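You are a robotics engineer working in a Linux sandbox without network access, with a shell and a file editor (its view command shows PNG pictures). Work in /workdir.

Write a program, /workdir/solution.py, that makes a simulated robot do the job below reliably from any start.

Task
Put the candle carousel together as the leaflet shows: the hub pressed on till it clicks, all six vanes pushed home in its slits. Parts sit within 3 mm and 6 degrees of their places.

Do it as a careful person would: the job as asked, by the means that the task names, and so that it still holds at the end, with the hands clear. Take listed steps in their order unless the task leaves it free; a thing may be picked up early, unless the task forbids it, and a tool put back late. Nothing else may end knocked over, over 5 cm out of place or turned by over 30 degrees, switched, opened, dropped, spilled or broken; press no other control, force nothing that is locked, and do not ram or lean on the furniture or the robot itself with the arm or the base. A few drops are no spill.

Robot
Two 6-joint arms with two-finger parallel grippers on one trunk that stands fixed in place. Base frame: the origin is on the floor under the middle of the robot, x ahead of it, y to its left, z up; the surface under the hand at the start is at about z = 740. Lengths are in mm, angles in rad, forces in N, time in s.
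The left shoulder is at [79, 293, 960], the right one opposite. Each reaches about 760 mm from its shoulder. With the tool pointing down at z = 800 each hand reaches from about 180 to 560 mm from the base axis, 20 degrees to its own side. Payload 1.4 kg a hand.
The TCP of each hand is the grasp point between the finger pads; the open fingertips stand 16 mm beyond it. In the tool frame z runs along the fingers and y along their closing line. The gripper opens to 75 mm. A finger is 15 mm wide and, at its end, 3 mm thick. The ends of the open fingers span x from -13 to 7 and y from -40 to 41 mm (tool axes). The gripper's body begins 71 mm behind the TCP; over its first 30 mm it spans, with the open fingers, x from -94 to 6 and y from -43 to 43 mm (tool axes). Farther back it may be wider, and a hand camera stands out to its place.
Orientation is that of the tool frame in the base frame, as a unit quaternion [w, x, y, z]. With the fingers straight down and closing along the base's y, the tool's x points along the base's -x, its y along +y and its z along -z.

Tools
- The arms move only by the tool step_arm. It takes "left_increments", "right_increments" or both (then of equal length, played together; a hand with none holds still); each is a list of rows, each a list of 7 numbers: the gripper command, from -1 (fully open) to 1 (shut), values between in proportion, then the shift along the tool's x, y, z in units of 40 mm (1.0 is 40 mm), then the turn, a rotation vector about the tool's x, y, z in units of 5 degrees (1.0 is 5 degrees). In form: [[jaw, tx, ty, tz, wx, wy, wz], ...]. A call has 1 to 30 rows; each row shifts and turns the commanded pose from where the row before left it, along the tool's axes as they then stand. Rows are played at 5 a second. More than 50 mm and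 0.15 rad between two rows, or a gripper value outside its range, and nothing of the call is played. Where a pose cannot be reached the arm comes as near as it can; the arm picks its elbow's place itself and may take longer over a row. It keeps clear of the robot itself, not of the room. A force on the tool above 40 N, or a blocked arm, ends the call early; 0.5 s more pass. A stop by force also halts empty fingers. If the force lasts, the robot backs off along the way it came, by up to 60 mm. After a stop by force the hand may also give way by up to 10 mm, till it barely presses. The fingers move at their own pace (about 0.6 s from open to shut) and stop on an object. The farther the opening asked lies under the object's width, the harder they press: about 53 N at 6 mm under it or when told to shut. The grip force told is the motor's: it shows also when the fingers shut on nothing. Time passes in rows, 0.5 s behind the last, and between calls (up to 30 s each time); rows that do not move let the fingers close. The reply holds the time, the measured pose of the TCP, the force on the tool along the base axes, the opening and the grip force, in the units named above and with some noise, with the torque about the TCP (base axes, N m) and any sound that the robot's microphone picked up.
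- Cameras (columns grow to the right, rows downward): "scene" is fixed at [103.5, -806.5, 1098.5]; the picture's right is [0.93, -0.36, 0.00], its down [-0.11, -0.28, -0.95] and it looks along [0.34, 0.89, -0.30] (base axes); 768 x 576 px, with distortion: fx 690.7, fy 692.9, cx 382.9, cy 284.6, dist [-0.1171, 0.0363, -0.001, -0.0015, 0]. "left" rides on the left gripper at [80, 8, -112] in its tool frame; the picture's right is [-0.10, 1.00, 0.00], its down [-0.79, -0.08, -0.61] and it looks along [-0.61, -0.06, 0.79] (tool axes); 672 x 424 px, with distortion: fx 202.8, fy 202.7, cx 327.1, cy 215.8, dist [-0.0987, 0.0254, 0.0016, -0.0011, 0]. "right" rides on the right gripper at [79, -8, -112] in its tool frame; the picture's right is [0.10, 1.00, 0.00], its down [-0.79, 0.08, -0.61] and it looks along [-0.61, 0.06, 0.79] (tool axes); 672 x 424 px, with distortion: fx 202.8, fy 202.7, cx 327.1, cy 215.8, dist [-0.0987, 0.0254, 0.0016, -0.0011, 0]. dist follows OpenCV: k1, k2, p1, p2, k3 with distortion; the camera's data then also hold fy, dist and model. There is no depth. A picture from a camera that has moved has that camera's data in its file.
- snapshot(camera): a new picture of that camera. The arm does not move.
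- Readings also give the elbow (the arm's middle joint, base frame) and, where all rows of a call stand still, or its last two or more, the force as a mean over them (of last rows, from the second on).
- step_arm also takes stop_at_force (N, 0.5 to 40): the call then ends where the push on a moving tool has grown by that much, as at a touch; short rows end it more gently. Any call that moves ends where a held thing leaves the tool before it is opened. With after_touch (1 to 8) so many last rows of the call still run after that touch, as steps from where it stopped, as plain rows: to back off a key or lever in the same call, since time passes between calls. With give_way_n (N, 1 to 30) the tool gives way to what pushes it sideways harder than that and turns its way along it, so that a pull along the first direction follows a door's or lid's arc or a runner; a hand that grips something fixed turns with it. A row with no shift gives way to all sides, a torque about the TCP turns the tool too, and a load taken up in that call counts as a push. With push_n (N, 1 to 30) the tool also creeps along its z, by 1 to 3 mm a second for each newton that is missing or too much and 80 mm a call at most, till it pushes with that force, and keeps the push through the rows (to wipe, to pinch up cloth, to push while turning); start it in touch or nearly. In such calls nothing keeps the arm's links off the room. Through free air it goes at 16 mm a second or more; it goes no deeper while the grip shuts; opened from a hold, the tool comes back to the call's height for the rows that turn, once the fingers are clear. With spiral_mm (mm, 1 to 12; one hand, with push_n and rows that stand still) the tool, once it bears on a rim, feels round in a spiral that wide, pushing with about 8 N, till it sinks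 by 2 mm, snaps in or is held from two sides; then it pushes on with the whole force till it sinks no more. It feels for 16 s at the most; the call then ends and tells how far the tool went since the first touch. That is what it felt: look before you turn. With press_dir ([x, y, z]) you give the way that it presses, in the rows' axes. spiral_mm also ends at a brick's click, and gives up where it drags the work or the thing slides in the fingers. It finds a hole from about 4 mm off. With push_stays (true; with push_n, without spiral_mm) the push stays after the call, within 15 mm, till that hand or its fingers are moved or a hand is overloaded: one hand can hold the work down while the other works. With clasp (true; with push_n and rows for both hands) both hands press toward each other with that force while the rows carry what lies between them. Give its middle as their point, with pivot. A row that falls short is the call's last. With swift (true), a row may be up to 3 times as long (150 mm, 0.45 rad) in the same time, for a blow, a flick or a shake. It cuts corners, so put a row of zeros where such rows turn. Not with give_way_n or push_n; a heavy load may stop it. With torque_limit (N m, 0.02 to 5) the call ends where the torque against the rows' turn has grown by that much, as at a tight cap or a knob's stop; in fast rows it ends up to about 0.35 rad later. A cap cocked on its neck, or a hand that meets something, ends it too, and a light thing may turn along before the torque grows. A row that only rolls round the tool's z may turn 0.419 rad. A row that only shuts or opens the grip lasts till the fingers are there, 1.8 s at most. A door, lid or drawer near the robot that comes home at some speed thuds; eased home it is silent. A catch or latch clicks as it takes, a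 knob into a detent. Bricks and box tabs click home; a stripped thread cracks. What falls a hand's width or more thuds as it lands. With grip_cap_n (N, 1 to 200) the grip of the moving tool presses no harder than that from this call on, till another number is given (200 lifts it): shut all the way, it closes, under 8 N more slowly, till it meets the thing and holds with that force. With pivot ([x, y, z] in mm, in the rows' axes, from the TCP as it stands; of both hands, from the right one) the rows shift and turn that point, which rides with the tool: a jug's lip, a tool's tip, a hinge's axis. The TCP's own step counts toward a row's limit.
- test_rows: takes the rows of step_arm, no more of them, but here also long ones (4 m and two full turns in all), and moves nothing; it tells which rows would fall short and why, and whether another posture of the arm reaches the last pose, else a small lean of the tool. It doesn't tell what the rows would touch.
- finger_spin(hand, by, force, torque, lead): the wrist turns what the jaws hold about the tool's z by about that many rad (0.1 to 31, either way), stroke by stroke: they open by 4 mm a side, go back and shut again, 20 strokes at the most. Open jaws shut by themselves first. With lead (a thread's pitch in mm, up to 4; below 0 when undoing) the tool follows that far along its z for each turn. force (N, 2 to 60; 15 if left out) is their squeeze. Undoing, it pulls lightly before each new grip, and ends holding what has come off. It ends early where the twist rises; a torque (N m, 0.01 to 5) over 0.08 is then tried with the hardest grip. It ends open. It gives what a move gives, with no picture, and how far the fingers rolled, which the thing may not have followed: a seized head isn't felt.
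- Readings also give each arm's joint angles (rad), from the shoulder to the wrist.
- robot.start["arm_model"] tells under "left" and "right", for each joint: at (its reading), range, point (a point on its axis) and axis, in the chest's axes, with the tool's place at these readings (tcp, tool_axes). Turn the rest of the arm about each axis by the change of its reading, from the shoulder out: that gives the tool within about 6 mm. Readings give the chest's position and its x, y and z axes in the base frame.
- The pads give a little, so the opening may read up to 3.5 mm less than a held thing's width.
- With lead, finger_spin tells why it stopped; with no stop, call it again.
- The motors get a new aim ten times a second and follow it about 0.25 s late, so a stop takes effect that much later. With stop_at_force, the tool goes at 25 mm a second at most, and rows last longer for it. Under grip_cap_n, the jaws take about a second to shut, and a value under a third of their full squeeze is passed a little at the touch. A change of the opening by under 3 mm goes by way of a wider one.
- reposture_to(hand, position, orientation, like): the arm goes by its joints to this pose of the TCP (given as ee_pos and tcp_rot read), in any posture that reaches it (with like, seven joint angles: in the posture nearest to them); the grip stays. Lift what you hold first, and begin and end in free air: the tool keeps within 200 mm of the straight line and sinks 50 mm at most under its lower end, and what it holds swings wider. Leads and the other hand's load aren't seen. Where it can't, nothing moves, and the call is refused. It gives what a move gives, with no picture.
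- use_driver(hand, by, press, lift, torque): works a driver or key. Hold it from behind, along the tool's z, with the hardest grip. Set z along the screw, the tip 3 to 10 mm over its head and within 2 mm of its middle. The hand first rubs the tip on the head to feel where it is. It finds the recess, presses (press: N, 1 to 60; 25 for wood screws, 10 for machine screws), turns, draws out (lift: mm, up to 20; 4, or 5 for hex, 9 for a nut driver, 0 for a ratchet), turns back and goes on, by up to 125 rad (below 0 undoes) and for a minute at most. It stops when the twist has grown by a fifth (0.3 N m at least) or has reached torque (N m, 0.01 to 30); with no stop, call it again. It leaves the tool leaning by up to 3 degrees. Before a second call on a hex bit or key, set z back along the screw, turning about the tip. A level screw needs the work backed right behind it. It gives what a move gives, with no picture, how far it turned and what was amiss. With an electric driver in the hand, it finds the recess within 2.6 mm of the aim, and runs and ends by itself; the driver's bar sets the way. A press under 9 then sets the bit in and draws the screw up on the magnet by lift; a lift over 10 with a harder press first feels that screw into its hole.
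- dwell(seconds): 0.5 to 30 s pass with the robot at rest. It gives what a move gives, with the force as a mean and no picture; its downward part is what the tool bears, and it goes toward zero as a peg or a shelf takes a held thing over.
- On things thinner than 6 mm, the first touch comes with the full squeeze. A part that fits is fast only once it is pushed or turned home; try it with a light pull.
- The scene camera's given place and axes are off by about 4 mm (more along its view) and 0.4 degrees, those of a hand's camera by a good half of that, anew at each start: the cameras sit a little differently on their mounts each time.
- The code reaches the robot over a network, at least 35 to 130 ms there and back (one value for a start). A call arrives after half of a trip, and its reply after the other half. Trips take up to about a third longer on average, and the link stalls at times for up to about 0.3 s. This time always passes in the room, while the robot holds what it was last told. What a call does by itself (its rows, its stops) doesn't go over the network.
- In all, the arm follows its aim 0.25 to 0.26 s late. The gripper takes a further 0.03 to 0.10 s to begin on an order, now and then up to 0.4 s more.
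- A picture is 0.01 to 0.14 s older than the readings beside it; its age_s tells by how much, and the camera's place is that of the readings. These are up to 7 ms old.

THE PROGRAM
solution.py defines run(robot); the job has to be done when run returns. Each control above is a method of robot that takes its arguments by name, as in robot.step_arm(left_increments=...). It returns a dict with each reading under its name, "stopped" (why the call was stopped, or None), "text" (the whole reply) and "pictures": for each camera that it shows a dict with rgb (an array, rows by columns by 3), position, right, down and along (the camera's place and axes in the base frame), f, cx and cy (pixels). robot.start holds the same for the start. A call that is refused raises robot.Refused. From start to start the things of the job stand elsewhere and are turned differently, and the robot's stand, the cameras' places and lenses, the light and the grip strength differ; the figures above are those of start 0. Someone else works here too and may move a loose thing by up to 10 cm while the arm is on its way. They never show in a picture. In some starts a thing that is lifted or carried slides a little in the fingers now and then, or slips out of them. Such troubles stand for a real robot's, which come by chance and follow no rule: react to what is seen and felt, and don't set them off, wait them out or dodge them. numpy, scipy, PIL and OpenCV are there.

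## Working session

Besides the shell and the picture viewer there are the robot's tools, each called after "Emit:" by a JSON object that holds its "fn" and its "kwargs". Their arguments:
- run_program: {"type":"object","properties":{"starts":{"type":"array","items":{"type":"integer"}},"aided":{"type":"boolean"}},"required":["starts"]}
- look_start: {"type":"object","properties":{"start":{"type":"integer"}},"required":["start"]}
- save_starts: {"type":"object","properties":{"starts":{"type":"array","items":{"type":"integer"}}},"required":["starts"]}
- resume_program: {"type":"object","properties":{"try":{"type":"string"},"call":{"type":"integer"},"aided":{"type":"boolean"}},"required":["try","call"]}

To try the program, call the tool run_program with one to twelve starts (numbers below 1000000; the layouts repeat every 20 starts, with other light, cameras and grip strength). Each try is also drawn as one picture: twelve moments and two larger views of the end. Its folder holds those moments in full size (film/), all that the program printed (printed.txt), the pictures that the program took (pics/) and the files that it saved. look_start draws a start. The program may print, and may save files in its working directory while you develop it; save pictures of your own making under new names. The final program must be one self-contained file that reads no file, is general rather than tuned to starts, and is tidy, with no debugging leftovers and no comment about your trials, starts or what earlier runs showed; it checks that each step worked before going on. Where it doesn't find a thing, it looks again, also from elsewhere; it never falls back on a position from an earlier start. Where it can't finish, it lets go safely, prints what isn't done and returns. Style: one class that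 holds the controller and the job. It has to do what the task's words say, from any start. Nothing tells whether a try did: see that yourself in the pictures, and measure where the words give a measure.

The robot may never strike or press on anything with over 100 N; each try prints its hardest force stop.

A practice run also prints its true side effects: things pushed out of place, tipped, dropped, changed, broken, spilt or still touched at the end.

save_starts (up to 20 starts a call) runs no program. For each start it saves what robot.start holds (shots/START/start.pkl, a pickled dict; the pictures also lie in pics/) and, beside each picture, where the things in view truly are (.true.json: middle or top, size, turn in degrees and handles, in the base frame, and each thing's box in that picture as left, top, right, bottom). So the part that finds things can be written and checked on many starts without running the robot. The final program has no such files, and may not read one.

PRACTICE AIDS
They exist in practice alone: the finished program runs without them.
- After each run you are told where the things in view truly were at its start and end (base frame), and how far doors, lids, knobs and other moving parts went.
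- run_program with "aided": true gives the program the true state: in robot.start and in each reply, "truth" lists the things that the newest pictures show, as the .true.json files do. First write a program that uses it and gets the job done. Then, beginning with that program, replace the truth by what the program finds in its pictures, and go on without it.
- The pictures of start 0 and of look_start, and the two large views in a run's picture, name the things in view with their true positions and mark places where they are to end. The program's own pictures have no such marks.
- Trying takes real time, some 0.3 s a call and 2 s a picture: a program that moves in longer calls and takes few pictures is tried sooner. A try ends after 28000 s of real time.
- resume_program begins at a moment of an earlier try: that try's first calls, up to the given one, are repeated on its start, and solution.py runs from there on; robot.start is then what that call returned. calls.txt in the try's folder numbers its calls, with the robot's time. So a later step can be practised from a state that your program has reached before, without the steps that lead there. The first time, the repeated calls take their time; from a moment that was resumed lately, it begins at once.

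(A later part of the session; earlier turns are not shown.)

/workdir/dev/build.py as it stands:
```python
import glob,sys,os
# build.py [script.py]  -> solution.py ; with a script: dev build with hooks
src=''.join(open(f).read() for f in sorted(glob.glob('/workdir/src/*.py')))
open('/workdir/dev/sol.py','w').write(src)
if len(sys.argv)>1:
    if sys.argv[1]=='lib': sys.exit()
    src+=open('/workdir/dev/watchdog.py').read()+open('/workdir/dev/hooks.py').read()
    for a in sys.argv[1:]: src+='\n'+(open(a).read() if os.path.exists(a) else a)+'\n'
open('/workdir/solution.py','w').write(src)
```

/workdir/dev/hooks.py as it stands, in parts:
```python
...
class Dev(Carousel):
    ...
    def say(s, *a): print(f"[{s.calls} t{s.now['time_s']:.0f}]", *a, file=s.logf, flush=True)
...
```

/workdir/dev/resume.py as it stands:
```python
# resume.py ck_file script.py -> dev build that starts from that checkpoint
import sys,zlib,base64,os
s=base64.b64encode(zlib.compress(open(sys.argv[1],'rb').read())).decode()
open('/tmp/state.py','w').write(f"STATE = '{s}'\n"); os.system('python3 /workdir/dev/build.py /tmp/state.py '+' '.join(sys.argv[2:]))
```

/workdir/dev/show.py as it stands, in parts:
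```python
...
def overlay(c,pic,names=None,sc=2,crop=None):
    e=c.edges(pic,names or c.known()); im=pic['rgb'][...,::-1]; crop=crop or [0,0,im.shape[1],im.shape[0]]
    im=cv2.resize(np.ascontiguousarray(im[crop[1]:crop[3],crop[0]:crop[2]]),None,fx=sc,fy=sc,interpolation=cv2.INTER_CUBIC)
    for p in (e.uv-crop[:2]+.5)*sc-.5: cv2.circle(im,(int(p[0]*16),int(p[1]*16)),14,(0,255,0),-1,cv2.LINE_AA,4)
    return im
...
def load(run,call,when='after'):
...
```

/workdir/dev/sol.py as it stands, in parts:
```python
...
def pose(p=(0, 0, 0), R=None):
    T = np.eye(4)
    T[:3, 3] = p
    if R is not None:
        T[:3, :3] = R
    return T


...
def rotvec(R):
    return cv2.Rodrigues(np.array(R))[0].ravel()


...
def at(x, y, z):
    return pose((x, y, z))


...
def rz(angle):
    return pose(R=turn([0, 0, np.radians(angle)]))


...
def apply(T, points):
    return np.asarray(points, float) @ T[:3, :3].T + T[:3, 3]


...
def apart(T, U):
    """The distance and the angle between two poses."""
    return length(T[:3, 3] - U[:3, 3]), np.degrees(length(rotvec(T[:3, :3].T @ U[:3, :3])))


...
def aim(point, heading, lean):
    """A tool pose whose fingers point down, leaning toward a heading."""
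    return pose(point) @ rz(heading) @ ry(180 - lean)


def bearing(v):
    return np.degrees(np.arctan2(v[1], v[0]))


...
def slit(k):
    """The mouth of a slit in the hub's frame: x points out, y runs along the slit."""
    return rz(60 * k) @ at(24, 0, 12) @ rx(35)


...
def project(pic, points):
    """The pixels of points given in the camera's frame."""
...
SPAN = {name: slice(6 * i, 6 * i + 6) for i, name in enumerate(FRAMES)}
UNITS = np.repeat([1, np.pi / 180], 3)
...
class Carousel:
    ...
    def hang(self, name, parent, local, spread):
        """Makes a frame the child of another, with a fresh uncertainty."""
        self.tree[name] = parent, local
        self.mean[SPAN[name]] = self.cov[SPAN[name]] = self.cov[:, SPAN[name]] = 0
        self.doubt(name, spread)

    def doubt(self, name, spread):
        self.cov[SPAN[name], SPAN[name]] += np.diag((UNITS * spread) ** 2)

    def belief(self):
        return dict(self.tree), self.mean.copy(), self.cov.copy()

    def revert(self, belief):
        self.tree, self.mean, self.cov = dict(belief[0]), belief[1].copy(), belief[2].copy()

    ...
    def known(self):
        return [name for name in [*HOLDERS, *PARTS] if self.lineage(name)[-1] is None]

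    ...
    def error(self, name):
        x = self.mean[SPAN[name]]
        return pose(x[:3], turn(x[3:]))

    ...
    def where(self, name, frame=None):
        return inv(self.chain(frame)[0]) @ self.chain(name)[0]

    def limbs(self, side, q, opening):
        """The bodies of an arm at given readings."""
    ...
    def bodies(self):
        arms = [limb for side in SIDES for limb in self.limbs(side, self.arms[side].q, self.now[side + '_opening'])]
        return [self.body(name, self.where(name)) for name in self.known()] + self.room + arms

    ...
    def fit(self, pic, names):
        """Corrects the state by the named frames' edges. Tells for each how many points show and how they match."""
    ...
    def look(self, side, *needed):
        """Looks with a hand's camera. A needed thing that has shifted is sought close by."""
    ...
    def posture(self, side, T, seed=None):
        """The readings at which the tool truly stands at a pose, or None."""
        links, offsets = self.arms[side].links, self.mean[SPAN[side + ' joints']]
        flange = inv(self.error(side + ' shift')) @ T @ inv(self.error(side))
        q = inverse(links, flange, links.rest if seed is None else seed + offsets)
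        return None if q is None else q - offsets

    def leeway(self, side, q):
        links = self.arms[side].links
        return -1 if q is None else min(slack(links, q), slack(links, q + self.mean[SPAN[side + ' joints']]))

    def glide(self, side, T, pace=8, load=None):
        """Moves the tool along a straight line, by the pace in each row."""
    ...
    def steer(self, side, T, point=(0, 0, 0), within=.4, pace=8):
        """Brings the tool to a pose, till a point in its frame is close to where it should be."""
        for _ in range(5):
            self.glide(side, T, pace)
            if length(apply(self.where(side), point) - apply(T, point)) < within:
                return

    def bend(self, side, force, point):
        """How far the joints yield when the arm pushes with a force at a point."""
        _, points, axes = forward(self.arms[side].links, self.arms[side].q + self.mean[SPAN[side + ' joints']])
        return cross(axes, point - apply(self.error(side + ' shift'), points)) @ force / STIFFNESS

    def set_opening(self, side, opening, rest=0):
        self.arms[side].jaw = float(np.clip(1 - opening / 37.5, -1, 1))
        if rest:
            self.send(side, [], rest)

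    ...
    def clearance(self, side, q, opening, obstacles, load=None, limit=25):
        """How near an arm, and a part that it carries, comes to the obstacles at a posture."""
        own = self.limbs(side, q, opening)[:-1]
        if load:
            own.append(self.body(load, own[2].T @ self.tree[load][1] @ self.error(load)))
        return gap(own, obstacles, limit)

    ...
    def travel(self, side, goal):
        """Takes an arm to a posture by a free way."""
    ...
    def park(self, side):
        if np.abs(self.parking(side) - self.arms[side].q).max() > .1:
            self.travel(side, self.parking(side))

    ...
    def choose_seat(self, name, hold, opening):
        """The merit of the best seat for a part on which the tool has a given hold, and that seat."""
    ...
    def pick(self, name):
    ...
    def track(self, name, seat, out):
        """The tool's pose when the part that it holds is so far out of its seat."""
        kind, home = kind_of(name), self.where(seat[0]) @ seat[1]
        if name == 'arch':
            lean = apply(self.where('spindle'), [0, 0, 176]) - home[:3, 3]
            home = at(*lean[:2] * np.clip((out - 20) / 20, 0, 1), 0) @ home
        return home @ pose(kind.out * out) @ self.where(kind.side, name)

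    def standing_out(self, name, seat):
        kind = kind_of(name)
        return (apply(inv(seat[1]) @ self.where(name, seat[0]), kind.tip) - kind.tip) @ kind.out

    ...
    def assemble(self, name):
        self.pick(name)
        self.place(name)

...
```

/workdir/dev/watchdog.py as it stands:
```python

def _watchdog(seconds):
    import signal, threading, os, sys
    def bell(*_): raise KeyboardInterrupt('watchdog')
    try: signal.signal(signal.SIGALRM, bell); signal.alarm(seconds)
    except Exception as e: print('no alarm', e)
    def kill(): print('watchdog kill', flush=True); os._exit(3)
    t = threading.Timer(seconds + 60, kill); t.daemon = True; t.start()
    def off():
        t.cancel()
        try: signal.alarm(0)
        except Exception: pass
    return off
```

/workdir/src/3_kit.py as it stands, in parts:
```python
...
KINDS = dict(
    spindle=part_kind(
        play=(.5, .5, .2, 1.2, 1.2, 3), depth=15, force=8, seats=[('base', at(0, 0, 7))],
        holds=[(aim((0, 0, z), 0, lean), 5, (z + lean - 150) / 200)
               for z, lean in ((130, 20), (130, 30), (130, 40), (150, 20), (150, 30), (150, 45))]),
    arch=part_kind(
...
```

```bash
cd /workdir
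python3 dev/build.py lib; cat > /tmp/d4.py <<'E'
import sys; sys.path.insert(0,'/workdir/dev')
from sol import *; import show
c=show.ck('/workdir/runs/010_start0/ck_0392_pickvane1.pkl')
H=c.where('hub'); print(bearing(H[:3,0]))
for k in range(6):
  if abs(bearing((H@slit(k))[:3,0])+81)<20: K=k
home=H@slit(K)@at(24.7+3,0,0)
obs=[b for b in c.bodies() if b.frame not in ('left','left arm','right','right arm','hub')]
for rl in (10,20,30,40):
  TR=home@aim((19,0,0),180,rl)@at(0,0,-10); qr=c.posture('right',TR); TP=c.where('vane 1')@aim((19,0,0),180,rl)@at(0,0,-10); qp=c.posture('right',TP)
  print('right lean',rl,'leeway %.2f %.2f'%(c.leeway('right',qr),c.leeway('right',qp)),'clear %.0f %.0f'%(c.clearance('right',qr,40,obs),c.clearance('right',qp,50,[o for o in obs if o.frame!='vane 1'])))
  for dh in (30,-30):
    row=[]
    for ll in (30,40,50,60,70):
      TL=H@rz(60*K)@aim((0,0,22),dh,ll)@at(0,0,-8); ql=c.posture('left',TL)
      if ql is None: continue
      row.append('%d:%.2f/%.0f/%.0f'%(ll,c.leeway('left',ql),c.clearance('left',ql,60,obs),c.clearance('left',ql,50,c.limbs('right',qr,44))))
    print('   ',dh,row)
E
python3 /tmp/d4.py
```

```text
-140.82555068312155
right lean 10 leeway 0.94 0.91 clear 25 2
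    30 ['30:0.84/19/-11', '40:1.13/19/-11', '50:1.00/21/-11', '60:0.81/23/-11', '70:0.63/25/-5']
    -30 ['30:0.25/22/-12', '40:0.30/21/-10', '50:0.33/20/2', '60:0.33/19/11', '70:0.25/25/23']
right lean 20 leeway 0.87 0.82 clear 25 2
    30 ['30:0.84/19/-12', '40:1.13/19/-10', '50:1.00/21/-5', '60:0.81/23/-2', '70:0.63/25/8']
    -30 ['30:0.25/22/-9', '40:0.30/21/3', '50:0.33/20/12', '60:0.33/19/25', '70:0.25/25/25']
right lean 30 leeway 0.82 0.75 clear 25 2
    30 ['30:0.84/19/-6', '40:1.13/19/-4', '50:1.00/21/-2', '60:0.81/23/10', '70:0.63/25/22']
    -30 ['30:0.25/22/-1', '40:0.30/21/12', '50:0.33/20/25', '60:0.33/19/25', '70:0.25/25/25']
right lean 40 leeway 0.77 0.70 clear 25 2
    30 ['30:0.84/19/5', '40:1.13/19/7', '50:1.00/21/11', '60:0.81/23/24', '70:0.63/25/25']
    -30 ['30:0.25/22/11', '40:0.30/21/22', '50:0.33/20/25', '60:0.33/19/25', '70:0.25/25/25']
```

```bash
cd /workdir; cat > /tmp/s.py <<'E'
LIMIT = 900
def tr(c):
    t = c.now.get('truth') or []
    return ' '.join(f"{x['name'].split()[-1][:2]}{np.array(x['centre']).astype(int)}{x['yaw']:.0f}/{x['tilt']}" for x in t if x['name'].split()[-1] in ('hub', 'base', 'arch') or x['name'].endswith('vane') and x['centre'][2] > 800)
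def script(c):
    name = 'hub'; s = 'left'; seat = c.choose_seat(name, c.where(s, name), 60)[1]
    seat = min(((seat[0], at(0, 0, 164) @ rz(60 * k)) for k in range(6)), key=lambda x: apart(c.where('spindle') @ x[1], c.where('hub'))[1])
    c.look('left'); c.steer(s, c.track(name, seat, 14))
    for o in (10, 7, 5, 3, 2, 1, 0, -1, -2):
        c.glide(s, c.track(name, seat, o), load=0)
        if c.clicks: break
    c.hang(name, 'spindle', seat[1], (.3, .3, .3, .5, .5, 3)); c.seats[name] = seat
    c.set_opening(s, 62, 3); c.glide(s, c.where(s) @ at(0, 0, -40), 6); c.look(s); c.look('right')
    KINDS['vane'].holds = [(aim((19, 0, 0), 180, 30) @ at(0, 0, -10), 32, 0)]
    name = 'vane 1'; c.pick(name)
    K = min(range(6), key=lambda k: abs(bearing((c.where('hub') @ slit(k))[:3, 0]) + 81)); seat = 'hub', slit(K) @ at(27.7, 0, 0)
    G = rz(60 * K) @ aim((0, 0, 20), -30, 50) @ at(0, 0, -8)
    c.set_opening(s, 66); c.travel(s, c.posture(s, c.where('hub') @ G @ at(0, 0, -45)))
    for back in (25, 0): c.look(s); c.steer(s, c.where('hub') @ G @ at(0, 0, -back), within=.7)
    c.look(s); c.set_opening(s, 52, 1); c.set_opening(s, 0, 3); c.look(s); c.say(c.now['left_opening'], tr(c))
    r = 'right'; c.travel(r, c.posture(r, c.track(name, seat, 35)))
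    for o in (22, 16, 14): c.look(r); c.look(s); c.steer(r, c.track(name, seat, o), apply(c.where(name, r), (-40, 0, 0)), .6)
    TL = c.where(s); way = -(c.where('hub') @ seat[1])[:3, 0]; P = c.where('hub')[:3, 3] + [0, 0, 12]
    for o in np.arange(12, -1, -2.):
        c.glide(r, c.track(name, seat, o), load=0); c.say(o, round(c.standing_out(name, seat), 1), tr(c))
    for f in (1, 2, 3, 4, 5, 6.5, 8, 10, 12, 14, 10, 6, 3, 0):
        c.glide(r, c.track(name, seat, 0), load=c.bend(r, f * way, P))
        c.glide(s, TL, load=c.bend(s, -f * way, P))
        c.say('F', f, round(c.standing_out(name, seat), 1), c.now['right_contact_force'], c.now['left_contact_force'], tr(c))
    c.look(r)
    c.set_opening(r, 46, 3); c.say(tr(c)); c.glide(r, c.where(r) @ at(0, 0, -40), 6); c.say(tr(c))
    c.set_opening(s, 62, 3); c.glide(s, c.where(s) @ at(0, 0, -40), 6); c.say(tr(c)); c.look(r); c.look(s)
E
python3 dev/resume.py runs/007_start0/ck_0376_pushhub.pkl /tmp/s.py
```

```text
(no output)
```

Emit:
{"fn": "resume_program", "kwargs": {"try": "007_start0", "call": 376, "aided": true}}

```text
start 0: the program ran to its end; ended at 658 s after 104 calls; force stops 0; side effects: none; picture: runs/011_start0/film.png
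truly, at the start (base frame, mm): carousel base middle [414.0, 26.0, 758.0], turned -96.0 degrees; tree spindle middle [408.0, 312.0, 834.0], turned -98.0 degrees; carousel arch middle [482.0, 261.0, 824.0], turned -98.0 degrees; finial middle [296.0, 232.0, 773.0], turned -98.0 degrees; small candle middle [312.0, 346.0, 780.0], turned -98.0 degrees; small candle middle [304.0, 289.0, 780.0], turned -98.0 degrees; carousel vane middle [355.0, -182.0, 762.0], turned -99.0 degrees; carousel vane middle [332.0, -288.0, 762.0], turned -102.0 degrees; carousel vane middle [417.0, -194.0, 762.0], turned -101.0 degrees; carousel vane middle [398.0, -301.0, 762.0], turned -98.0 degrees; carousel vane middle [478.0, -206.0, 762.0], turned -103.0 degrees; carousel vane middle [460.0, -313.0, 762.0], turned -100.0 degrees; slotted hub middle [381.0, 225.0, 774.0], turned -98.0 degrees; carousel parts block middle [388.0, 274.0, 751.0], turned -98.0 degrees; vane rest middle [406.0, -250.0, 750.0], turned -101.0 degrees; candle carousel leaflet middle [724.0, -43.0, 873.0], turned -98.0 degrees
truly, at the end (base frame, mm): carousel base middle [414.0, 26.0, 758.0], turned -97.0 degrees; tree spindle middle [413.0, 26.0, 835.0], turned -141.0 degrees; carousel arch middle [413.0, 26.0, 824.0], turned 83.0 degrees; finial middle [296.0, 232.0, 773.0], turned -98.0 degrees; small candle middle [350.0, 33.0, 794.0], turned 160.0 degrees; small candle middle [477.0, 18.0, 794.0], turned -146.0 degrees; carousel vane middle [422.0, -27.0, 920.0], turned -81.0 degrees; carousel vane middle [332.0, -288.0, 762.0], turned -102.0 degrees; carousel vane middle [417.0, -194.0, 762.0], turned -101.0 degrees; carousel vane middle [398.0, -301.0, 762.0], turned -98.0 degrees; carousel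 vane middle [478.0, -206.0, 762.0], turned -103.0 degrees; carousel vane middle [460.0, -313.0, 762.0], turned -100.0 degrees; slotted hub middle [413.0, 26.0, 923.0], turned -141.0 degrees; vane rest middle [406.0, -250.0, 750.0], turned -101.0 degrees; carousel parts block middle [388.0, 274.0, 751.0], turned -98.0 degrees; candle carousel leaflet middle [724.0, -43.0, 873.0], turned -98.0 degrees
calls 480 sim 656.9 real 251
```

```bash
cd /workdir; grep -v "steer\|travel" runs/011_start0/log.txt | cut -c1-200 | sed -E 's/ (bl|re|fi|ca[12]|va[2-6]):[0-9]+\/[0-9]+//g' | tail -n +9
```

```text
[410 t578]   look r ar:29/61 ba:54/78 sp:38/79 va1:43/86  | va1 [212.1 -34.3  54.9] true[1.4 2.  0.1] tilt0
[412 t585]   look l ar:156/75 ba:81/82 hu:115/82 sp:116/83  | va1 [211.9 -34.3  54.8] true[1.6 2.  0.2] tilt0
[415 t588]   look l ar:158/74 ba:72/85 hu:132/82 sp:114/84  | va1 [211.7 -34.3  54.7] true[1.8 2.  0.3] tilt0
[420 t593]   look l ar:189/79 ba:71/81 hu:146/77 sp:119/80  | va1 [211.7 -34.3  54.7] true[1.8 2.  0.3] tilt0
[423 t596]   look l ar:179/75 ba:66/87 hu:146/70 sp:116/80  | va1 [211.6 -34.2  54.6] true[1.9 2.  0.4] tilt0
[423 t596] 47.3 ba[414  26 758]-97/0 ar[413  26 824]83/0 hu[413  27 924]-141/0
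[425 t600]   look r ar:81/74 ba:164/86 hu:80/82 sp:107/79 va1:43/89  | va1 [ 84.4  23.7 177.3] true[3.3 0.2 1.7] tilt34
[426 t600]   look l ar:186/74 ba:70/86 hu:145/76 sp:116/80 va1:17/90  | va1 [ 85.2  23.6 177.7] true[2.6 0.3 1.3] tilt34
[430 t605]   look r ar:87/80 ba:168/86 hu:79/80 sp:107/80 va1:43/84  | va1 [ 69.9  20.2 184.1] true[ 2.2 -0.3  0.9] tilt36
[431 t605]   look l ar:185/74 ba:71/85 hu:147/77 sp:114/80 va1:12/85  | va1 [ 70.2  20.2 184.3] true[ 1.9 -0.2  0.7] tilt36
[433 t607]   look r ar:94/80 ba:169/85 hu:82/78 sp:113/81 va1:43/86  | va1 [ 64.   17.8 183.6] true[ 1.4 -0.7  0.4] tilt36
[434 t607]   look l ar:187/74 ba:70/83 hu:147/77 sp:114/80  | va1 [ 64.1  17.7 183.7] true[ 1.3 -0.6  0.3] tilt36
[439 t614] 12.0 13.9 ba[414  26 758]-97/0 ar[413  26 824]83/0 va[423 -38 924]-80/36 hu[413  26 924]-141/0
[440 t615] 10.0 11.5 ba[414  26 758]-97/0 ar[413  26 824]83/0 va[423 -37 924]-80/36 hu[413  26 924]-141/0
[441 t616] 8.0 9.6 ba[414  26 758]-97/0 ar[413  26 824]83/0 va[423 -35 924]-80/36 hu[413  26 924]-141/0
[442 t617] 6.0 6.6 ba[414  26 758]-97/0 ar[413  26 824]83/0 va[423 -32 925]-80/36 hu[413  26 924]-141/0
[443 t618] 4.0 5.3 ba[414  26 758]-97/0 ar[413  26 824]83/0 va[422 -31 925]-80/36 hu[413  26 924]-141/0
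[444 t619] 2.0 3.0 ba[414  26 758]-97/0 ar[413  26 824]83/0 va[422 -29 924]-80/36 hu[413  26 924]-141/0
[445 t620] 0.0 0.6 ba[414  26 758]-97/0 ar[413  26 824]83/0 va[422 -26 924]-80/36 hu[413  26 924]-141/0
[447 t622] F 1 -0.1 [-1.3, -3.1, 1.1] [-5.6, 1.9, -5.0] ba[414  26 758]-97/0 ar[413  26 824]83/0 va[421 -26 925]-80/36 hu[413  27 925]-141/0
[449 t624] F 2 -0.9 [-3.3, -4.4, 0.1] [-5.8, 2.5, -2.9] ba[414  26 758]-97/0 ar[413  26 824]83/0 va[422 -25 925]-80/36 hu[413  27 925]-141/0
[451 t626] F 3 -1.1 [-1.4, -2.9, -1.7] [1.0, 1.0, -0.7] ba[414  26 758]-97/0 ar[413  26 824]83/0 va[422 -25 925]-80/36 hu[413  27 925]-141/0
[453 t628] F 4 -1.4 [-1.9, -5.2, 0.2] [-6.2, 4.0, -1.0] ba[414  26 758]-97/0 ar[413  26 824]83/0 va[422 -25 925]-80/36 hu[413  27 925]-141/0
[455 t630] F 5 -2.0 [-2.3, -4.8, -0.5] [3.6, 1.9, 0.5] ba[414  26 758]-97/0 ar[413  26 824]83/0 va[422 -25 925]-80/36 hu[413  27 925]-141/1
[457 t632] F 6.5 -2.0 [0.3, -6.1, -0.1] [-5.0, 5.4, -1.0] ba[414  26 758]-97/0 ar[413  26 824]83/0 va[422 -25 925]-80/36 hu[413  27 925]-141/1
[459 t634] F 8 -2.1 [0.3, -4.9, 0.3] [-7.2, 6.8, -2.1] ba[414  26 758]-97/0 ar[413  26 824]83/0 va[422 -25 925]-80/36 hu[413  27 925]-141/0
[461 t636] F 10 -3.2 [1.4, -6.2, 3.1] [-3.8, 7.8, -0.8] ba[414  26 758]-97/0 ar[413  26 824]83/0 va[422 -25 925]-80/36 hu[413  27 925]-141/1
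[463 t638] F 12 -4.0 [-0.6, -12.4, -1.0] [-3.1, 10.0, 0.5] ba[414  26 758]-97/0 ar[413  26 824]83/0 va[422 -25 925]-80/36 hu[413  27 925]-141/0
[465 t640] F 14 -4.1 [-4.0, -13.3, -0.1] [2.7, 10.2, 0.5] ba[414  26 758]-97/0 ar[413  26 824]83/0 va[422 -25 925]-80/36 hu[413  27 925]-141/0
[467 t642] F 10 -2.9 [2.5, -6.9, 0.7] [-6.7, 8.5, -1.9] ba[414  26 758]-97/0 ar[413  26 824]83/0 va[422 -25 925]-80/36 hu[413  27 925]-141/0
[469 t644] F 6 -1.6 [1.6, -2.6, -1.5] [3.2, 2.2, 0.9] ba[414  26 758]-97/0 ar[413  26 824]83/0 va[422 -25 924]-80/36 hu[412  27 925]-141/1
[471 t646] F 3 -1.0 [0.5, -0.6, 0.2] [-5.5, 2.6, -0.6] ba[414  26 758]-97/0 ar[413  26 824]83/0 va[422 -25 925]-80/36 hu[412  27 925]-141/1
[473 t648] F 0 1.3 [-3.4, -1.3, 0.3] [6.1, -0.4, -0.2] ba[414  26 758]-97/0 ar[413  26 824]83/0 va[422 -25 924]-80/36 hu[412  27 924]-141/1
[474 t648]   look r ar:99/81 ba:177/85 hu:73/77 sp:118/82 va1:34/83  | va1 [ 48.5  14.9 183.3] true[ 1.1 -0.7  0.7] tilt36
[475 t650] ba[414  26 758]-97/0 ar[413  26 824]83/0 va[421 -25 923]-80/36 hu[412  27 924]-141/1
[476 t652] ba[414  26 758]-97/0 ar[413  26 824]83/0 va[421 -25 923]-80/36 hu[412  27 924]-141/1
[478 t657] ba[414  26 758]-97/0 ar[413  26 824]83/0 va[422 -27 920]-81/35 hu[413  26 923]-141/0
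[479 t657]   look r ar:97/84 ba:173/84 hu:40/81 sp:86/87 va1:43/13 LOST va1 | va1 [ 71.7   3.8 213.5] true[-20.   10.6 -33.5] tilt35
[480 t657]   look l ar:142/73 ba:62/85 hu:118/83 sp:98/82 va1:33/17 LOST va1 | va1 [ 71.7   3.8 213.5] true[-20.1  10.6 -33.5] tilt35
[480 t657] ===== end real 251
```

```bash
cd /workdir; python3 dev/build.py lib; cat > /tmp/d5.py <<'E'
import sys; sys.path.insert(0,'/workdir/dev')
from sol import *; import show, pickle
np.set_printoptions(precision=2,suppress=True,linewidth=200)
def six(T): return np.r_[T[:3, 3], np.degrees(rotvec(T[:3, :3]))]
ims=[]
for run,calls in (('010',(450,451)),('011',(479,480))):
    run=f'/workdir/runs/{run}_start0'; bel=None
    for call in calls:
        c,pic=show.load(run,call)
        print([t for t in c.truth if t['name'].endswith('vane') and t['centre'][2]>800 or t['name'].endswith('hub')])
        K=min(range(6), key=lambda k: abs(bearing((c.where('hub') @ slit(k))[:3, 0]) + 80))
        if bel is None: c.hang('vane 1','hub',slit(K)@at(27.7,0,0),(1.5,2,2,3,4,4)); c.doubt('spindle',(0,0,0,0,0,2))
        else: c.revert(bel)
        m=c.fit(pic,c.known()); bel=c.belief(); print(call,m['vane 1'],m['hub'],six(c.error('vane 1')),np.sqrt(np.diag(c.cov)[SPAN['vane 1']])/UNITS)
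        p=project(pic,apply(c.where('vane 1',pic['camera']),[-20,0,0])).astype(int); crop=[p[0]-80,p[1]-70,p[0]+80,p[1]+70]
        ims+=[show.overlay(c,pic,n,3,crop) for n in (['x'],c.known())]
cv2.imwrite('/workdir/v/m.png',np.vstack([np.hstack(ims[0::2]),np.hstack(ims[1::2])]))
E
python3 /tmp/d5.py
```

```text
[{'name': 'carousel vane', 'centre': [424.0, -26.0, 920.0], 'size': [83.0, 32.0, 4.0], 'yaw': -79.0, 'tilt': 35, 'foot_top_z': [905.0, 934.0]}, {'name': 'slotted hub', 'centre': [413.0, 26.0, 923.0], 'size': [48.0, 55.0, 24.0], 'yaw': -137.0, 'tilt': 0, 'foot_top_z': [911.0, 935.0]}]
450 (np.int64(81), np.float64(0.9293735037772473)) (np.int64(96), np.float64(0.8708480653339111)) [ 0.84 -2.41 -1.23 -0.04  2.51 -4.37] [0.5  0.54 1.25 2.68 2.59 0.77]
[{'name': 'carousel vane', 'centre': [424.0, -26.0, 920.0], 'size': [83.0, 32.0, 4.0], 'yaw': -79.0, 'tilt': 35, 'foot_top_z': [905.0, 934.0]}, {'name': 'slotted hub', 'centre': [413.0, 26.0, 923.0], 'size': [48.0, 55.0, 24.0], 'yaw': -137.0, 'tilt': 0, 'foot_top_z': [911.0, 935.0]}]
451 (np.int64(33), np.float64(0.9252845194417767)) (np.int64(95), np.float64(0.9049725700623347)) [ 0.36 -2.88 -2.13 -0.51  3.36 -4.84] [0.29 0.4  0.86 1.97 1.36 0.61]
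[{'name': 'carousel vane', 'centre': [422.0, -27.0, 920.0], 'size': [83.0, 32.0, 4.0], 'yaw': -81.0, 'tilt': 35, 'foot_top_z': [907.0, 934.0]}, {'name': 'slotted hub', 'centre': [413.0, 26.0, 923.0], 'size': [48.0, 55.0, 24.0], 'yaw': -141.0, 'tilt': 0, 'foot_top_z': [911.0, 935.0]}]
479 (np.int64(33), np.float64(0.8994804503123082)) (np.int64(96), np.float64(0.7464309668703523)) [ 0.24 -2.28 -2.2   0.01  2.29 -3.41] [1.17 0.58 0.88 1.78 1.17 0.93]
[{'name': 'carousel vane', 'centre': [422.0, -27.0, 920.0], 'size': [83.0, 32.0, 4.0], 'yaw': -81.0, 'tilt': 35, 'foot_top_z': [907.0, 934.0]}, {'name': 'slotted hub', 'centre': [413.0, 26.0, 923.0], 'size': [48.0, 55.0, 24.0], 'yaw': -141.0, 'tilt': 0, 'foot_top_z': [911.0, 935.0]}]
480 (np.int64(18), np.float64(0.8944639319540139)) (np.int64(117), np.float64(0.829825946650132)) [-0.08 -1.79 -2.99 -0.91  2.54 -2.85] [0.6  0.46 0.5  1.31 0.8  0.82]
```

View /workdir/v/m.png

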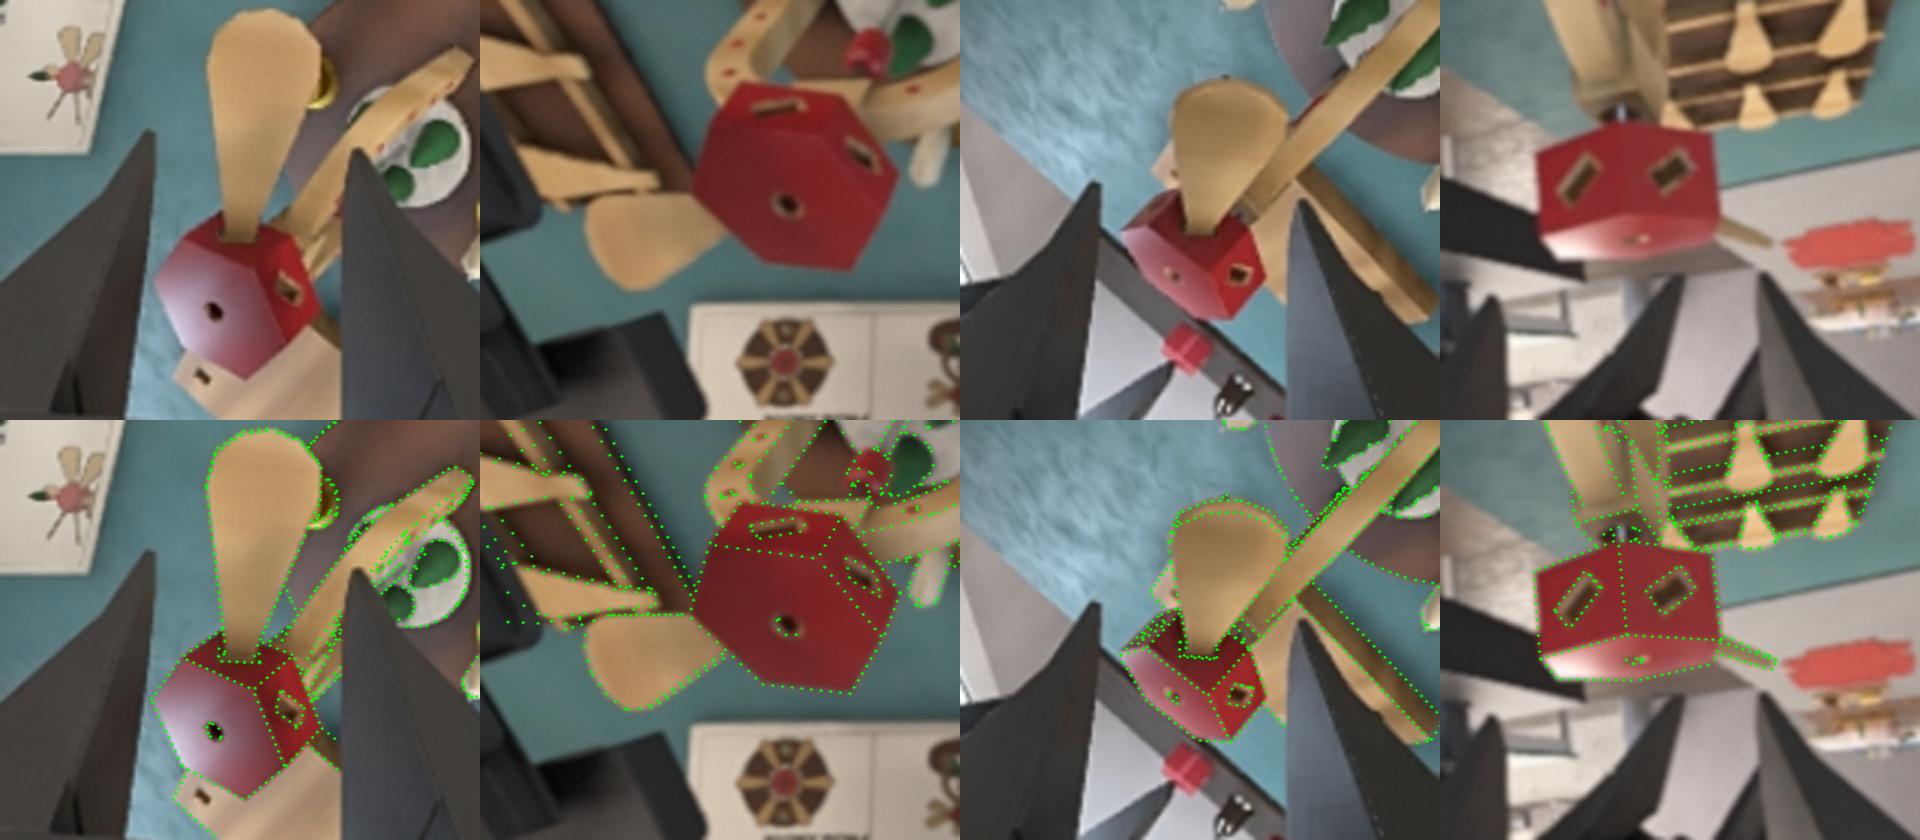

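```bash
cd /workdir; python3 - <<'E'
s=open('/tmp/s.py').read()
s=s[:s.index("    for f in (1, 2, 3, 4, 5, 6.5")]
s=s.replace("{x['yaw']:.0f}/{x['tilt']}\"","{x['yaw']:.0f}/{x['tilt']}h{x['foot_top_z'][1]-x['foot_top_z'][0]:.0f}\"")
s+='''    for f in (3, 6, 10, 14, 18, 22, 26, 30, 22, 14, 7, 2):
        c.glide(r, c.track(name, seat, 0), load=c.bend(r, f * way, P))
        c.glide(s, TL, load=c.bend(s, -f * way, P))
        c.say('F', f, round(c.standing_out(name, seat), 1), c.now['right_contact_force'], c.now['left_contact_force'], tr(c))
    c.set_opening(s, 62, 3); c.glide(s, c.where(s) @ at(0, 0, -40), 6); c.say(tr(c)); c.look(r)
    for o in (2, 4, 6, 8, 4, 0, -3, -5, -2, 0):
        c.glide(r, c.track(name, seat, o), load=0); c.say('pull', o, tr(c))
    c.park(s); c.look(r)
    T0 = c.where(r); C = c.where('base')[:3, 3]; H0 = c.where('spindle')
    for a in range(10, 61, 10):
        c.glide(r, pose(C) @ rz(a) @ pose(-C) @ T0, 5); c.say('swing', a, tr(c))
    c.hang('spindle', 'base', c.where('spindle', 'base') @ rz(60), (.3, .3, .1, 1, 1, 4)); c.look(r)
    for o in (-2, -5, -7, -4, -1, 0):
        c.glide(r, c.track(name, seat, o), load=0); c.say('home', o, tr(c))
    c.hang(name, 'hub', seat[1], (1, 2, 2, 2, 4, 4)); c.seats[name] = seat
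    for op in (33, 36, 46): c.set_opening(r, op, 2); c.say(op, tr(c))
    c.glide(r, c.where(r) @ at(0, 0, -40), 6); c.say(tr(c)); c.look(r); c.say(six(c.error(name)))
    for k in range(2): c.now.update(c.robot.r.dwell(seconds=20)); c.say(tr(c))
    c.look(r); c.say(six(c.error(name)))
    c.assemble('finial')
'''
open('/tmp/s.py','w').write(s)
E
python3 dev/resume.py runs/007_start0/ck_0376_pushhub.pkl /tmp/s.py
```

```text
(no output)
```

Emit:
{"fn": "resume_program", "kwargs": {"try": "007_start0", "call": 376, "aided": true}}

```text
start 0: the program ran to its end; ended at 686 s after 124 calls; force stops 0; side effects: cc vane0 is still touched; picture: runs/012_start0/film.png
truly, at the start (base frame, mm): carousel base middle [414.0, 26.0, 758.0], turned -96.0 degrees; tree spindle middle [408.0, 312.0, 834.0], turned -98.0 degrees; carousel arch middle [482.0, 261.0, 824.0], turned -98.0 degrees; finial middle [296.0, 232.0, 773.0], turned -98.0 degrees; small candle middle [312.0, 346.0, 780.0], turned -98.0 degrees; small candle middle [304.0, 289.0, 780.0], turned -98.0 degrees; carousel vane middle [355.0, -182.0, 762.0], turned -99.0 degrees; carousel vane middle [332.0, -288.0, 762.0], turned -102.0 degrees; carousel vane middle [417.0, -194.0, 762.0], turned -101.0 degrees; carousel vane middle [398.0, -301.0, 762.0], turned -98.0 degrees; carousel vane middle [478.0, -206.0, 762.0], turned -103.0 degrees; carousel vane middle [460.0, -313.0, 762.0], turned -100.0 degrees; slotted hub middle [381.0, 225.0, 774.0], turned -98.0 degrees; carousel parts block middle [388.0, 274.0, 751.0], turned -98.0 degrees; vane rest middle [406.0, -250.0, 750.0], turned -101.0 degrees; candle carousel leaflet middle [724.0, -43.0, 873.0], turned -98.0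 degrees
truly, at the end (base frame, mm): carousel base middle [414.0, 26.0, 758.0], turned -97.0 degrees; tree spindle middle [412.0, 26.0, 835.0], turned -112.0 degrees; carousel arch middle [413.0, 26.0, 824.0], turned 83.0 degrees; finial middle [296.0, 232.0, 773.0], turned -98.0 degrees; small candle middle [350.0, 33.0, 794.0], turned 160.0 degrees; small candle middle [477.0, 18.0, 794.0], turned -146.0 degrees; carousel vane middle [444.0, -15.0, 924.0], turned -51.0 degrees; carousel vane middle [332.0, -288.0, 762.0], turned -102.0 degrees; carousel vane middle [417.0, -194.0, 762.0], turned -101.0 degrees; carousel vane middle [398.0, -301.0, 762.0], turned -98.0 degrees; carousel vane middle [478.0, -206.0, 762.0], turned -103.0 degrees; carousel vane middle [460.0, -313.0, 762.0], turned -100.0 degrees; slotted hub middle [411.0, 26.0, 923.0], turned -112.0 degrees; candle carousel leaflet middle [724.0, -43.0, 873.0], turned -98.0 degrees; vane rest middle [406.0, -250.0, 750.0], turned -101.0 degrees; carousel parts block middle [388.0, 274.0, 751.0], turned -98.0 degrees
TROUBLE the right hand cannot reach that far
calls 500 sim 686.2 real 303
```

```bash
cd /workdir; awk '/\] F 3/{f=1} f' runs/012_start0/log.txt | grep -v "steer\|travel" | cut -c1-330 | sed -E 's/ (bl|re|ca[12]|va[2-6]):[0-9]+\/[0-9]+//g; s/ba\[414  26 758\]-97\/0h36//'
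```

```text
[457 t633] F 3 7.3 [-0.2, -7.7, 1.1] [-1.5, 3.3, -0.7]  ar[413  27 825]83/1h150 va[425 -35 923]-83/36h24 hu[412  30 923]-140/1h26
[459 t636] F 6 5.9 [-0.9, -9.9, 0.7] [5.8, 5.1, 1.9]  ar[413  27 825]83/1h150 va[425 -34 923]-83/36h24 hu[412  30 923]-141/1h26
[461 t638] F 10 4.4 [-1.7, -13.6, 0.1] [0.4, 8.3, 0.9]  ar[413  28 825]83/1h151 va[426 -34 923]-83/36h24 hu[412  30 923]-140/1h26
[463 t640] F 14 3.6 [2.3, -13.3, 1.9] [-8.5, 13.2, -2.6]  ar[413  28 825]83/1h150 va[426 -34 923]-83/36h24 hu[413  30 923]-141/1h26
[465 t642] F 18 2.5 [3.9, -13.5, 1.6] [-10.2, 17.1, -4.3]  ar[413  28 825]83/1h151 va[426 -33 923]-83/36h24 hu[412  31 923]-140/2h26
[467 t644] F 22 0.7 [3.2, -19.9, 2.0] [-8.4, 20.4, -0.4]  ar[413  28 825]83/1h151 va[426 -33 923]-83/36h24 hu[413  31 923]-140/1h26
[469 t646] F 26 0.3 [1.7, -20.8, 1.5] [-1.8, 21.1, 0.1]  ar[413  28 825]83/1h151 va[426 -33 923]-83/36h24 hu[412  30 923]-140/2h26
[471 t648] F 30 -1.1 [0.3, -27.2, -2.1] [-6.9, 25.6, -2.2]  ar[413  28 825]83/1h151 va[426 -33 923]-83/36h24 hu[413  31 923]-140/1h26
[473 t650] F 22 2.3 [0.6, -18.8, 1.2] [4.8, 14.5, 4.3]  ar[413  27 825]83/1h150 va[426 -34 923]-83/36h24 hu[412  29 923]-140/1h26
[475 t652] F 14 4.4 [3.9, -11.3, 2.2] [-8.1, 12.4, -3.0]  ar[413  27 825]83/1h150 va[426 -35 923]-83/36h25 hu[412  29 923]-140/1h26
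[477 t654] F 7 6.7 [3.0, -4.7, 1.2] [0.1, 3.0, 1.3]  ar[413  27 825]83/1h150 va[426 -35 922]-83/36h25 hu[412  29 923]-140/1h25
[479 t656] F 2 7.8 [-2.2, -6.1, 0.2] [5.0, 0.5, 3.2]  ar[413  27 825]83/1h150 va[426 -35 922]-83/36h24 hu[412  30 923]-140/1h26
[481 t660]  ar[411  31 828]83/4h156 va[421 -27 924]-81/35h22 hu[408  38 923]-141/4h29
[482 t660]   look r ar:89/62 ba:177/85 hu:80/46 sp:123/67 va1:37/81 LOST hu | va1 [ 50.1  15.7 183. ] true[ 1.7 -2.3  1. ] tilt35
[483 t662] pull 2  ar[412  31 827]83/4h155 va[420 -28 924]-81/35h21 hu[409  37 923]-142/4h28
[484 t663] pull 4  ar[412  30 827]83/3h154 va[420 -29 923]-81/35h22 hu[410  36 923]-144/3h28
[485 t664] pull 6  ar[412  27 825]83/1h149 va[420 -30 924]-81/35h22 hu[411  29 923]-142/1h26
[486 t665] pull 8  ar[412  27 824]83/1h148 va[420 -32 923]-81/35h22 hu[411  26 923]-142/1h26
[487 t666] pull 4  ar[412  27 824]83/1h148 va[419 -30 924]-81/35h22 hu[410  28 924]-142/1h25
[488 t667] pull 0  ar[412  28 825]83/2h150 va[419 -27 924]-81/35h22 hu[409  31 923]-142/2h26
[489 t668] pull -3  ar[411  28 825]83/2h151 va[417 -24 924]-81/35h22 hu[408  32 923]-142/3h26
[490 t669] pull -5  ar[412  28 825]83/2h150 va[418 -22 923]-81/35h22 hu[410  30 923]-141/2h26
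[491 t670] pull -2  ar[412  28 825]83/2h150 va[418 -23 923]-81/35h22 hu[410  30 923]-141/2h26
[492 t671] pull 0  ar[412  27 824]83/1h148 va[419 -25 923]-81/35h22 hu[410  28 923]-141/1h26
[494 t677]   look r ar:91/81 ba:179/84 hu:76/72 sp:110/83 va1:34/85  | va1 [ 49.6  13.5 183.1] true[ 0.4 -2.3 -0.1] tilt35
[498 t683] swing 10  ar[413  26 824]83/0h148 va[429 -25 923]-72/35h23 hu[412  26 923]-133/0h25
[499 t685] swing 20  ar[413  26 824]83/1h148 va[437 -20 923]-61/35h23 hu[411  26 923]-122/1h25
[500 t686] swing 30  ar[413  26 824]83/1h148 va[444 -15 924]-51/35h21 hu[411  26 923]-112/1h26
[500 t686] EXC Trouble('the right hand cannot reach that far')
[500 t686] ===== end real 303
```

```bash
cd /workdir; awk '/pick vane/{f=1} f' runs/012_start0/log.txt | head -42 | cut -c1-230 | sed -E 's/ (bl|re|ca[12]|va[2-6]):[0-9]+\/[0-9]+//g; s/ba\[414  26 758\]-97\/0h36//'
```

```text
[393 t550] ===== pick vane 1 real 37
[397 t560]   travel left [ 268.   337.5 1030. ] head -0 lean 16 leeway 0.22
[398 t564]   travel right [ 347.1 -223.8  815.3] head 80 lean 31 leeway 0.75
[399 t564]   look r ar:63/71 ba:60/77 sp:59/82 va1:29/91  | hu [ -0.7   0.6 182.9] true[ 0.7 -0.6  0.1] tilt0
[403 t570]   steer 4 [-1.4 -0.6  0.2] 0.8deg
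[404 t570]   look r ar:38/70 ba:51/78 sp:48/75 va1:28/89  | hu [ -0.7   0.6 182.9] true[ 0.7 -0.6  0.1] tilt0
[409 t577]   steer 5 [-1.2 -0.4 -0.3] 0.3deg
[410 t577]   look r ar:28/73 ba:53/75 sp:50/62 va1:30/86  | hu [ -0.7   0.6 182.9] true[ 0.7 -0.6  0.1] tilt0
[411 t579]   steer 1 [0.  0.5 0.1] 0.1deg
[416 t585]   look r ar:26/66 ba:48/76 sp:37/79 va1:43/85  | va1 [212.1 -33.1  54.7] true[ 1.3  1.9 -0.7] tilt1
[417 t592]   travel left [428.6  71.2 965.2] head -111 lean 50 leeway 0.12
[418 t592]   look l ar:144/72 ba:85/86 hu:115/83 sp:118/83  | va1 [212.  -33.1  54.6] true[ 1.5  0.9 -0.6] tilt1
[423 t598]   steer 5 [ 1.2 -1.2  2. ] 0.5deg
[424 t598]   look l ar:162/73 ba:71/86 hu:131/81 sp:105/82  | va1 [211.8 -33.1  54.5] true[ 1.7  0.9 -0.5] tilt1
[429 t604]   steer 5 [-1.2  0.4 -1.3] 0.5deg
[430 t604]   look l ar:186/78 ba:71/83 hu:147/80 sp:119/83  | va1 [211.7 -33.1  54.5] true[ 1.8  0.9 -0.5] tilt1
[433 t607]   look l ar:191/77 ba:68/84 hu:139/51 sp:118/81  | va1 [211.6 -33.1  54.4] true[ 1.9  0.9 -0.4] tilt1
[433 t607] 47.3  ar[413  26 824]84/1h148 hu[412  27 923]-141/1h24
[434 t611]   travel right [424.8 -83.2 928.4] head 54 lean 44 leeway 0.73
[435 t611]   look r ar:87/77 ba:163/87 hu:82/80 sp:102/80 va1:46/88  | va1 [ 85.1  24.9 177.5] true[ 3.7 -0.9  1.5] tilt34
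[436 t611]   look l ar:192/76 ba:72/86 hu:140/48 sp:120/81 va1:15/68  | va1 [ 86.3  24.8 178.3] true[ 2.4 -0.8  0.7] tilt34
[438 t615]   steer 2 [-0.1  0.2 -0.2] 0.5deg
[439 t615]   look r ar:90/80 ba:165/85 hu:78/80 sp:115/81 va1:44/83  | va1 [ 70.3  20.2 183.7] true[ 2.  -1.2  0.3] tilt36
[440 t615]   look l ar:195/76 ba:73/85 hu:139/49 sp:117/80  | va1 [ 70.7  20.1 184. ] true[ 1.5 -1.2 -0. ] tilt36
[442 t618]   steer 2 [-0.3 -0.2  0.5] 0.1deg
[443 t618]   look r ar:94/81 ba:172/83 hu:76/77 sp:117/82 va1:46/86  | va1 [ 64.5  17.5 184.6] true[ 1.1 -1.4  0.4] tilt36
[444 t618]   look l ar:189/75 ba:73/85 hu:140/49 sp:123/80  | va1 [ 64.6  17.5 184.7] true[ 0.9 -1.4  0.3] tilt36
[448 t624]   steer 4 [ 0.4  0.2 -0.3] 0.2deg
[449 t625] 12.0 12.4  ar[413  26 824]83/1h148 va[423 -38 926]-81/36h23 hu[411  27 923]-141/1h25
[450 t626] 10.0 11.3  ar[413  26 824]83/1h148 va[424 -37 925]-81/36h22 hu[411  27 923]-141/1h25
[451 t627] 8.0 10.9  ar[413  26 824]83/1h148 va[424 -37 925]-82/36h22 hu[412  27 923]-141/1h25
[452 t628] 6.0 10.5  ar[413  26 824]83/1h148 va[424 -37 925]-82/36h23 hu[412  27 923]-141/1h25
[453 t629] 4.0 9.9  ar[413  26 824]83/1h149 va[424 -37 924]-82/36h23 hu[412  28 923]-141/1h24
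[454 t630] 2.0 9.0  ar[413  27 825]83/1h149 va[425 -36 924]-82/36h24 hu[412  28 923]-141/1h24
[455 t631] 0.0 8.7  ar[413  27 825]83/1h149 va[426 -36 924]-83/36h24 hu[412  29 923]-141/1h24
[457 t633] F 3 7.3 [-0.2, -7.7, 1.1] [-1.5, 3.3, -0.7]  ar[413  27 825]83/1h150 va[425 -35 923]-83/36h24 hu[412  30 923]-140/1h26
[459 t636] F 6 5.9 [-0.9, -9.9, 0.7] [5.8, 5.1, 1.9]  ar[413  27 825]83/1h150 va[425 -34 923]-83/36h24 hu[412  30 923]-141/1h26
[461 t638] F 10 4.4 [-1.7, -13.6, 0.1] [0.4, 8.3, 0.9]  ar[413  28 825]83/1h151 va[426 -34 923]-83/36h24 hu[412  30 923]-140/1h26
[463 t640] F 14 3.6 [2.3, -13.3, 1.9] [-8.5, 13.2, -2.6]  ar[413  28 825]83/1h150 va[426 -34 923]-83/36h24 hu[413  30 923]-141/1h26
[465 t642] F 18 2.5 [3.9, -13.5, 1.6] [-10.2, 17.1, -4.3]  ar[413  28 825]83/1h151 va[426 -33 923]-83/36h24 hu[412  31 923]-140/2h26
[467 t644] F 22 0.7 [3.2, -19.9, 2.0] [-8.4, 20.4, -0.4]  ar[413  28 825]83/1h151 va[426 -33 923]-83/36h24 hu[413  31 923]-140/1h26
[469 t646] F 26 0.3 [1.7, -20.8, 1.5] [-1.8, 21.1, 0.1]  ar[413  28 825]83/1h151 va[426 -33 923]-83/36h24 hu[412  30 923]-140/2h26
```

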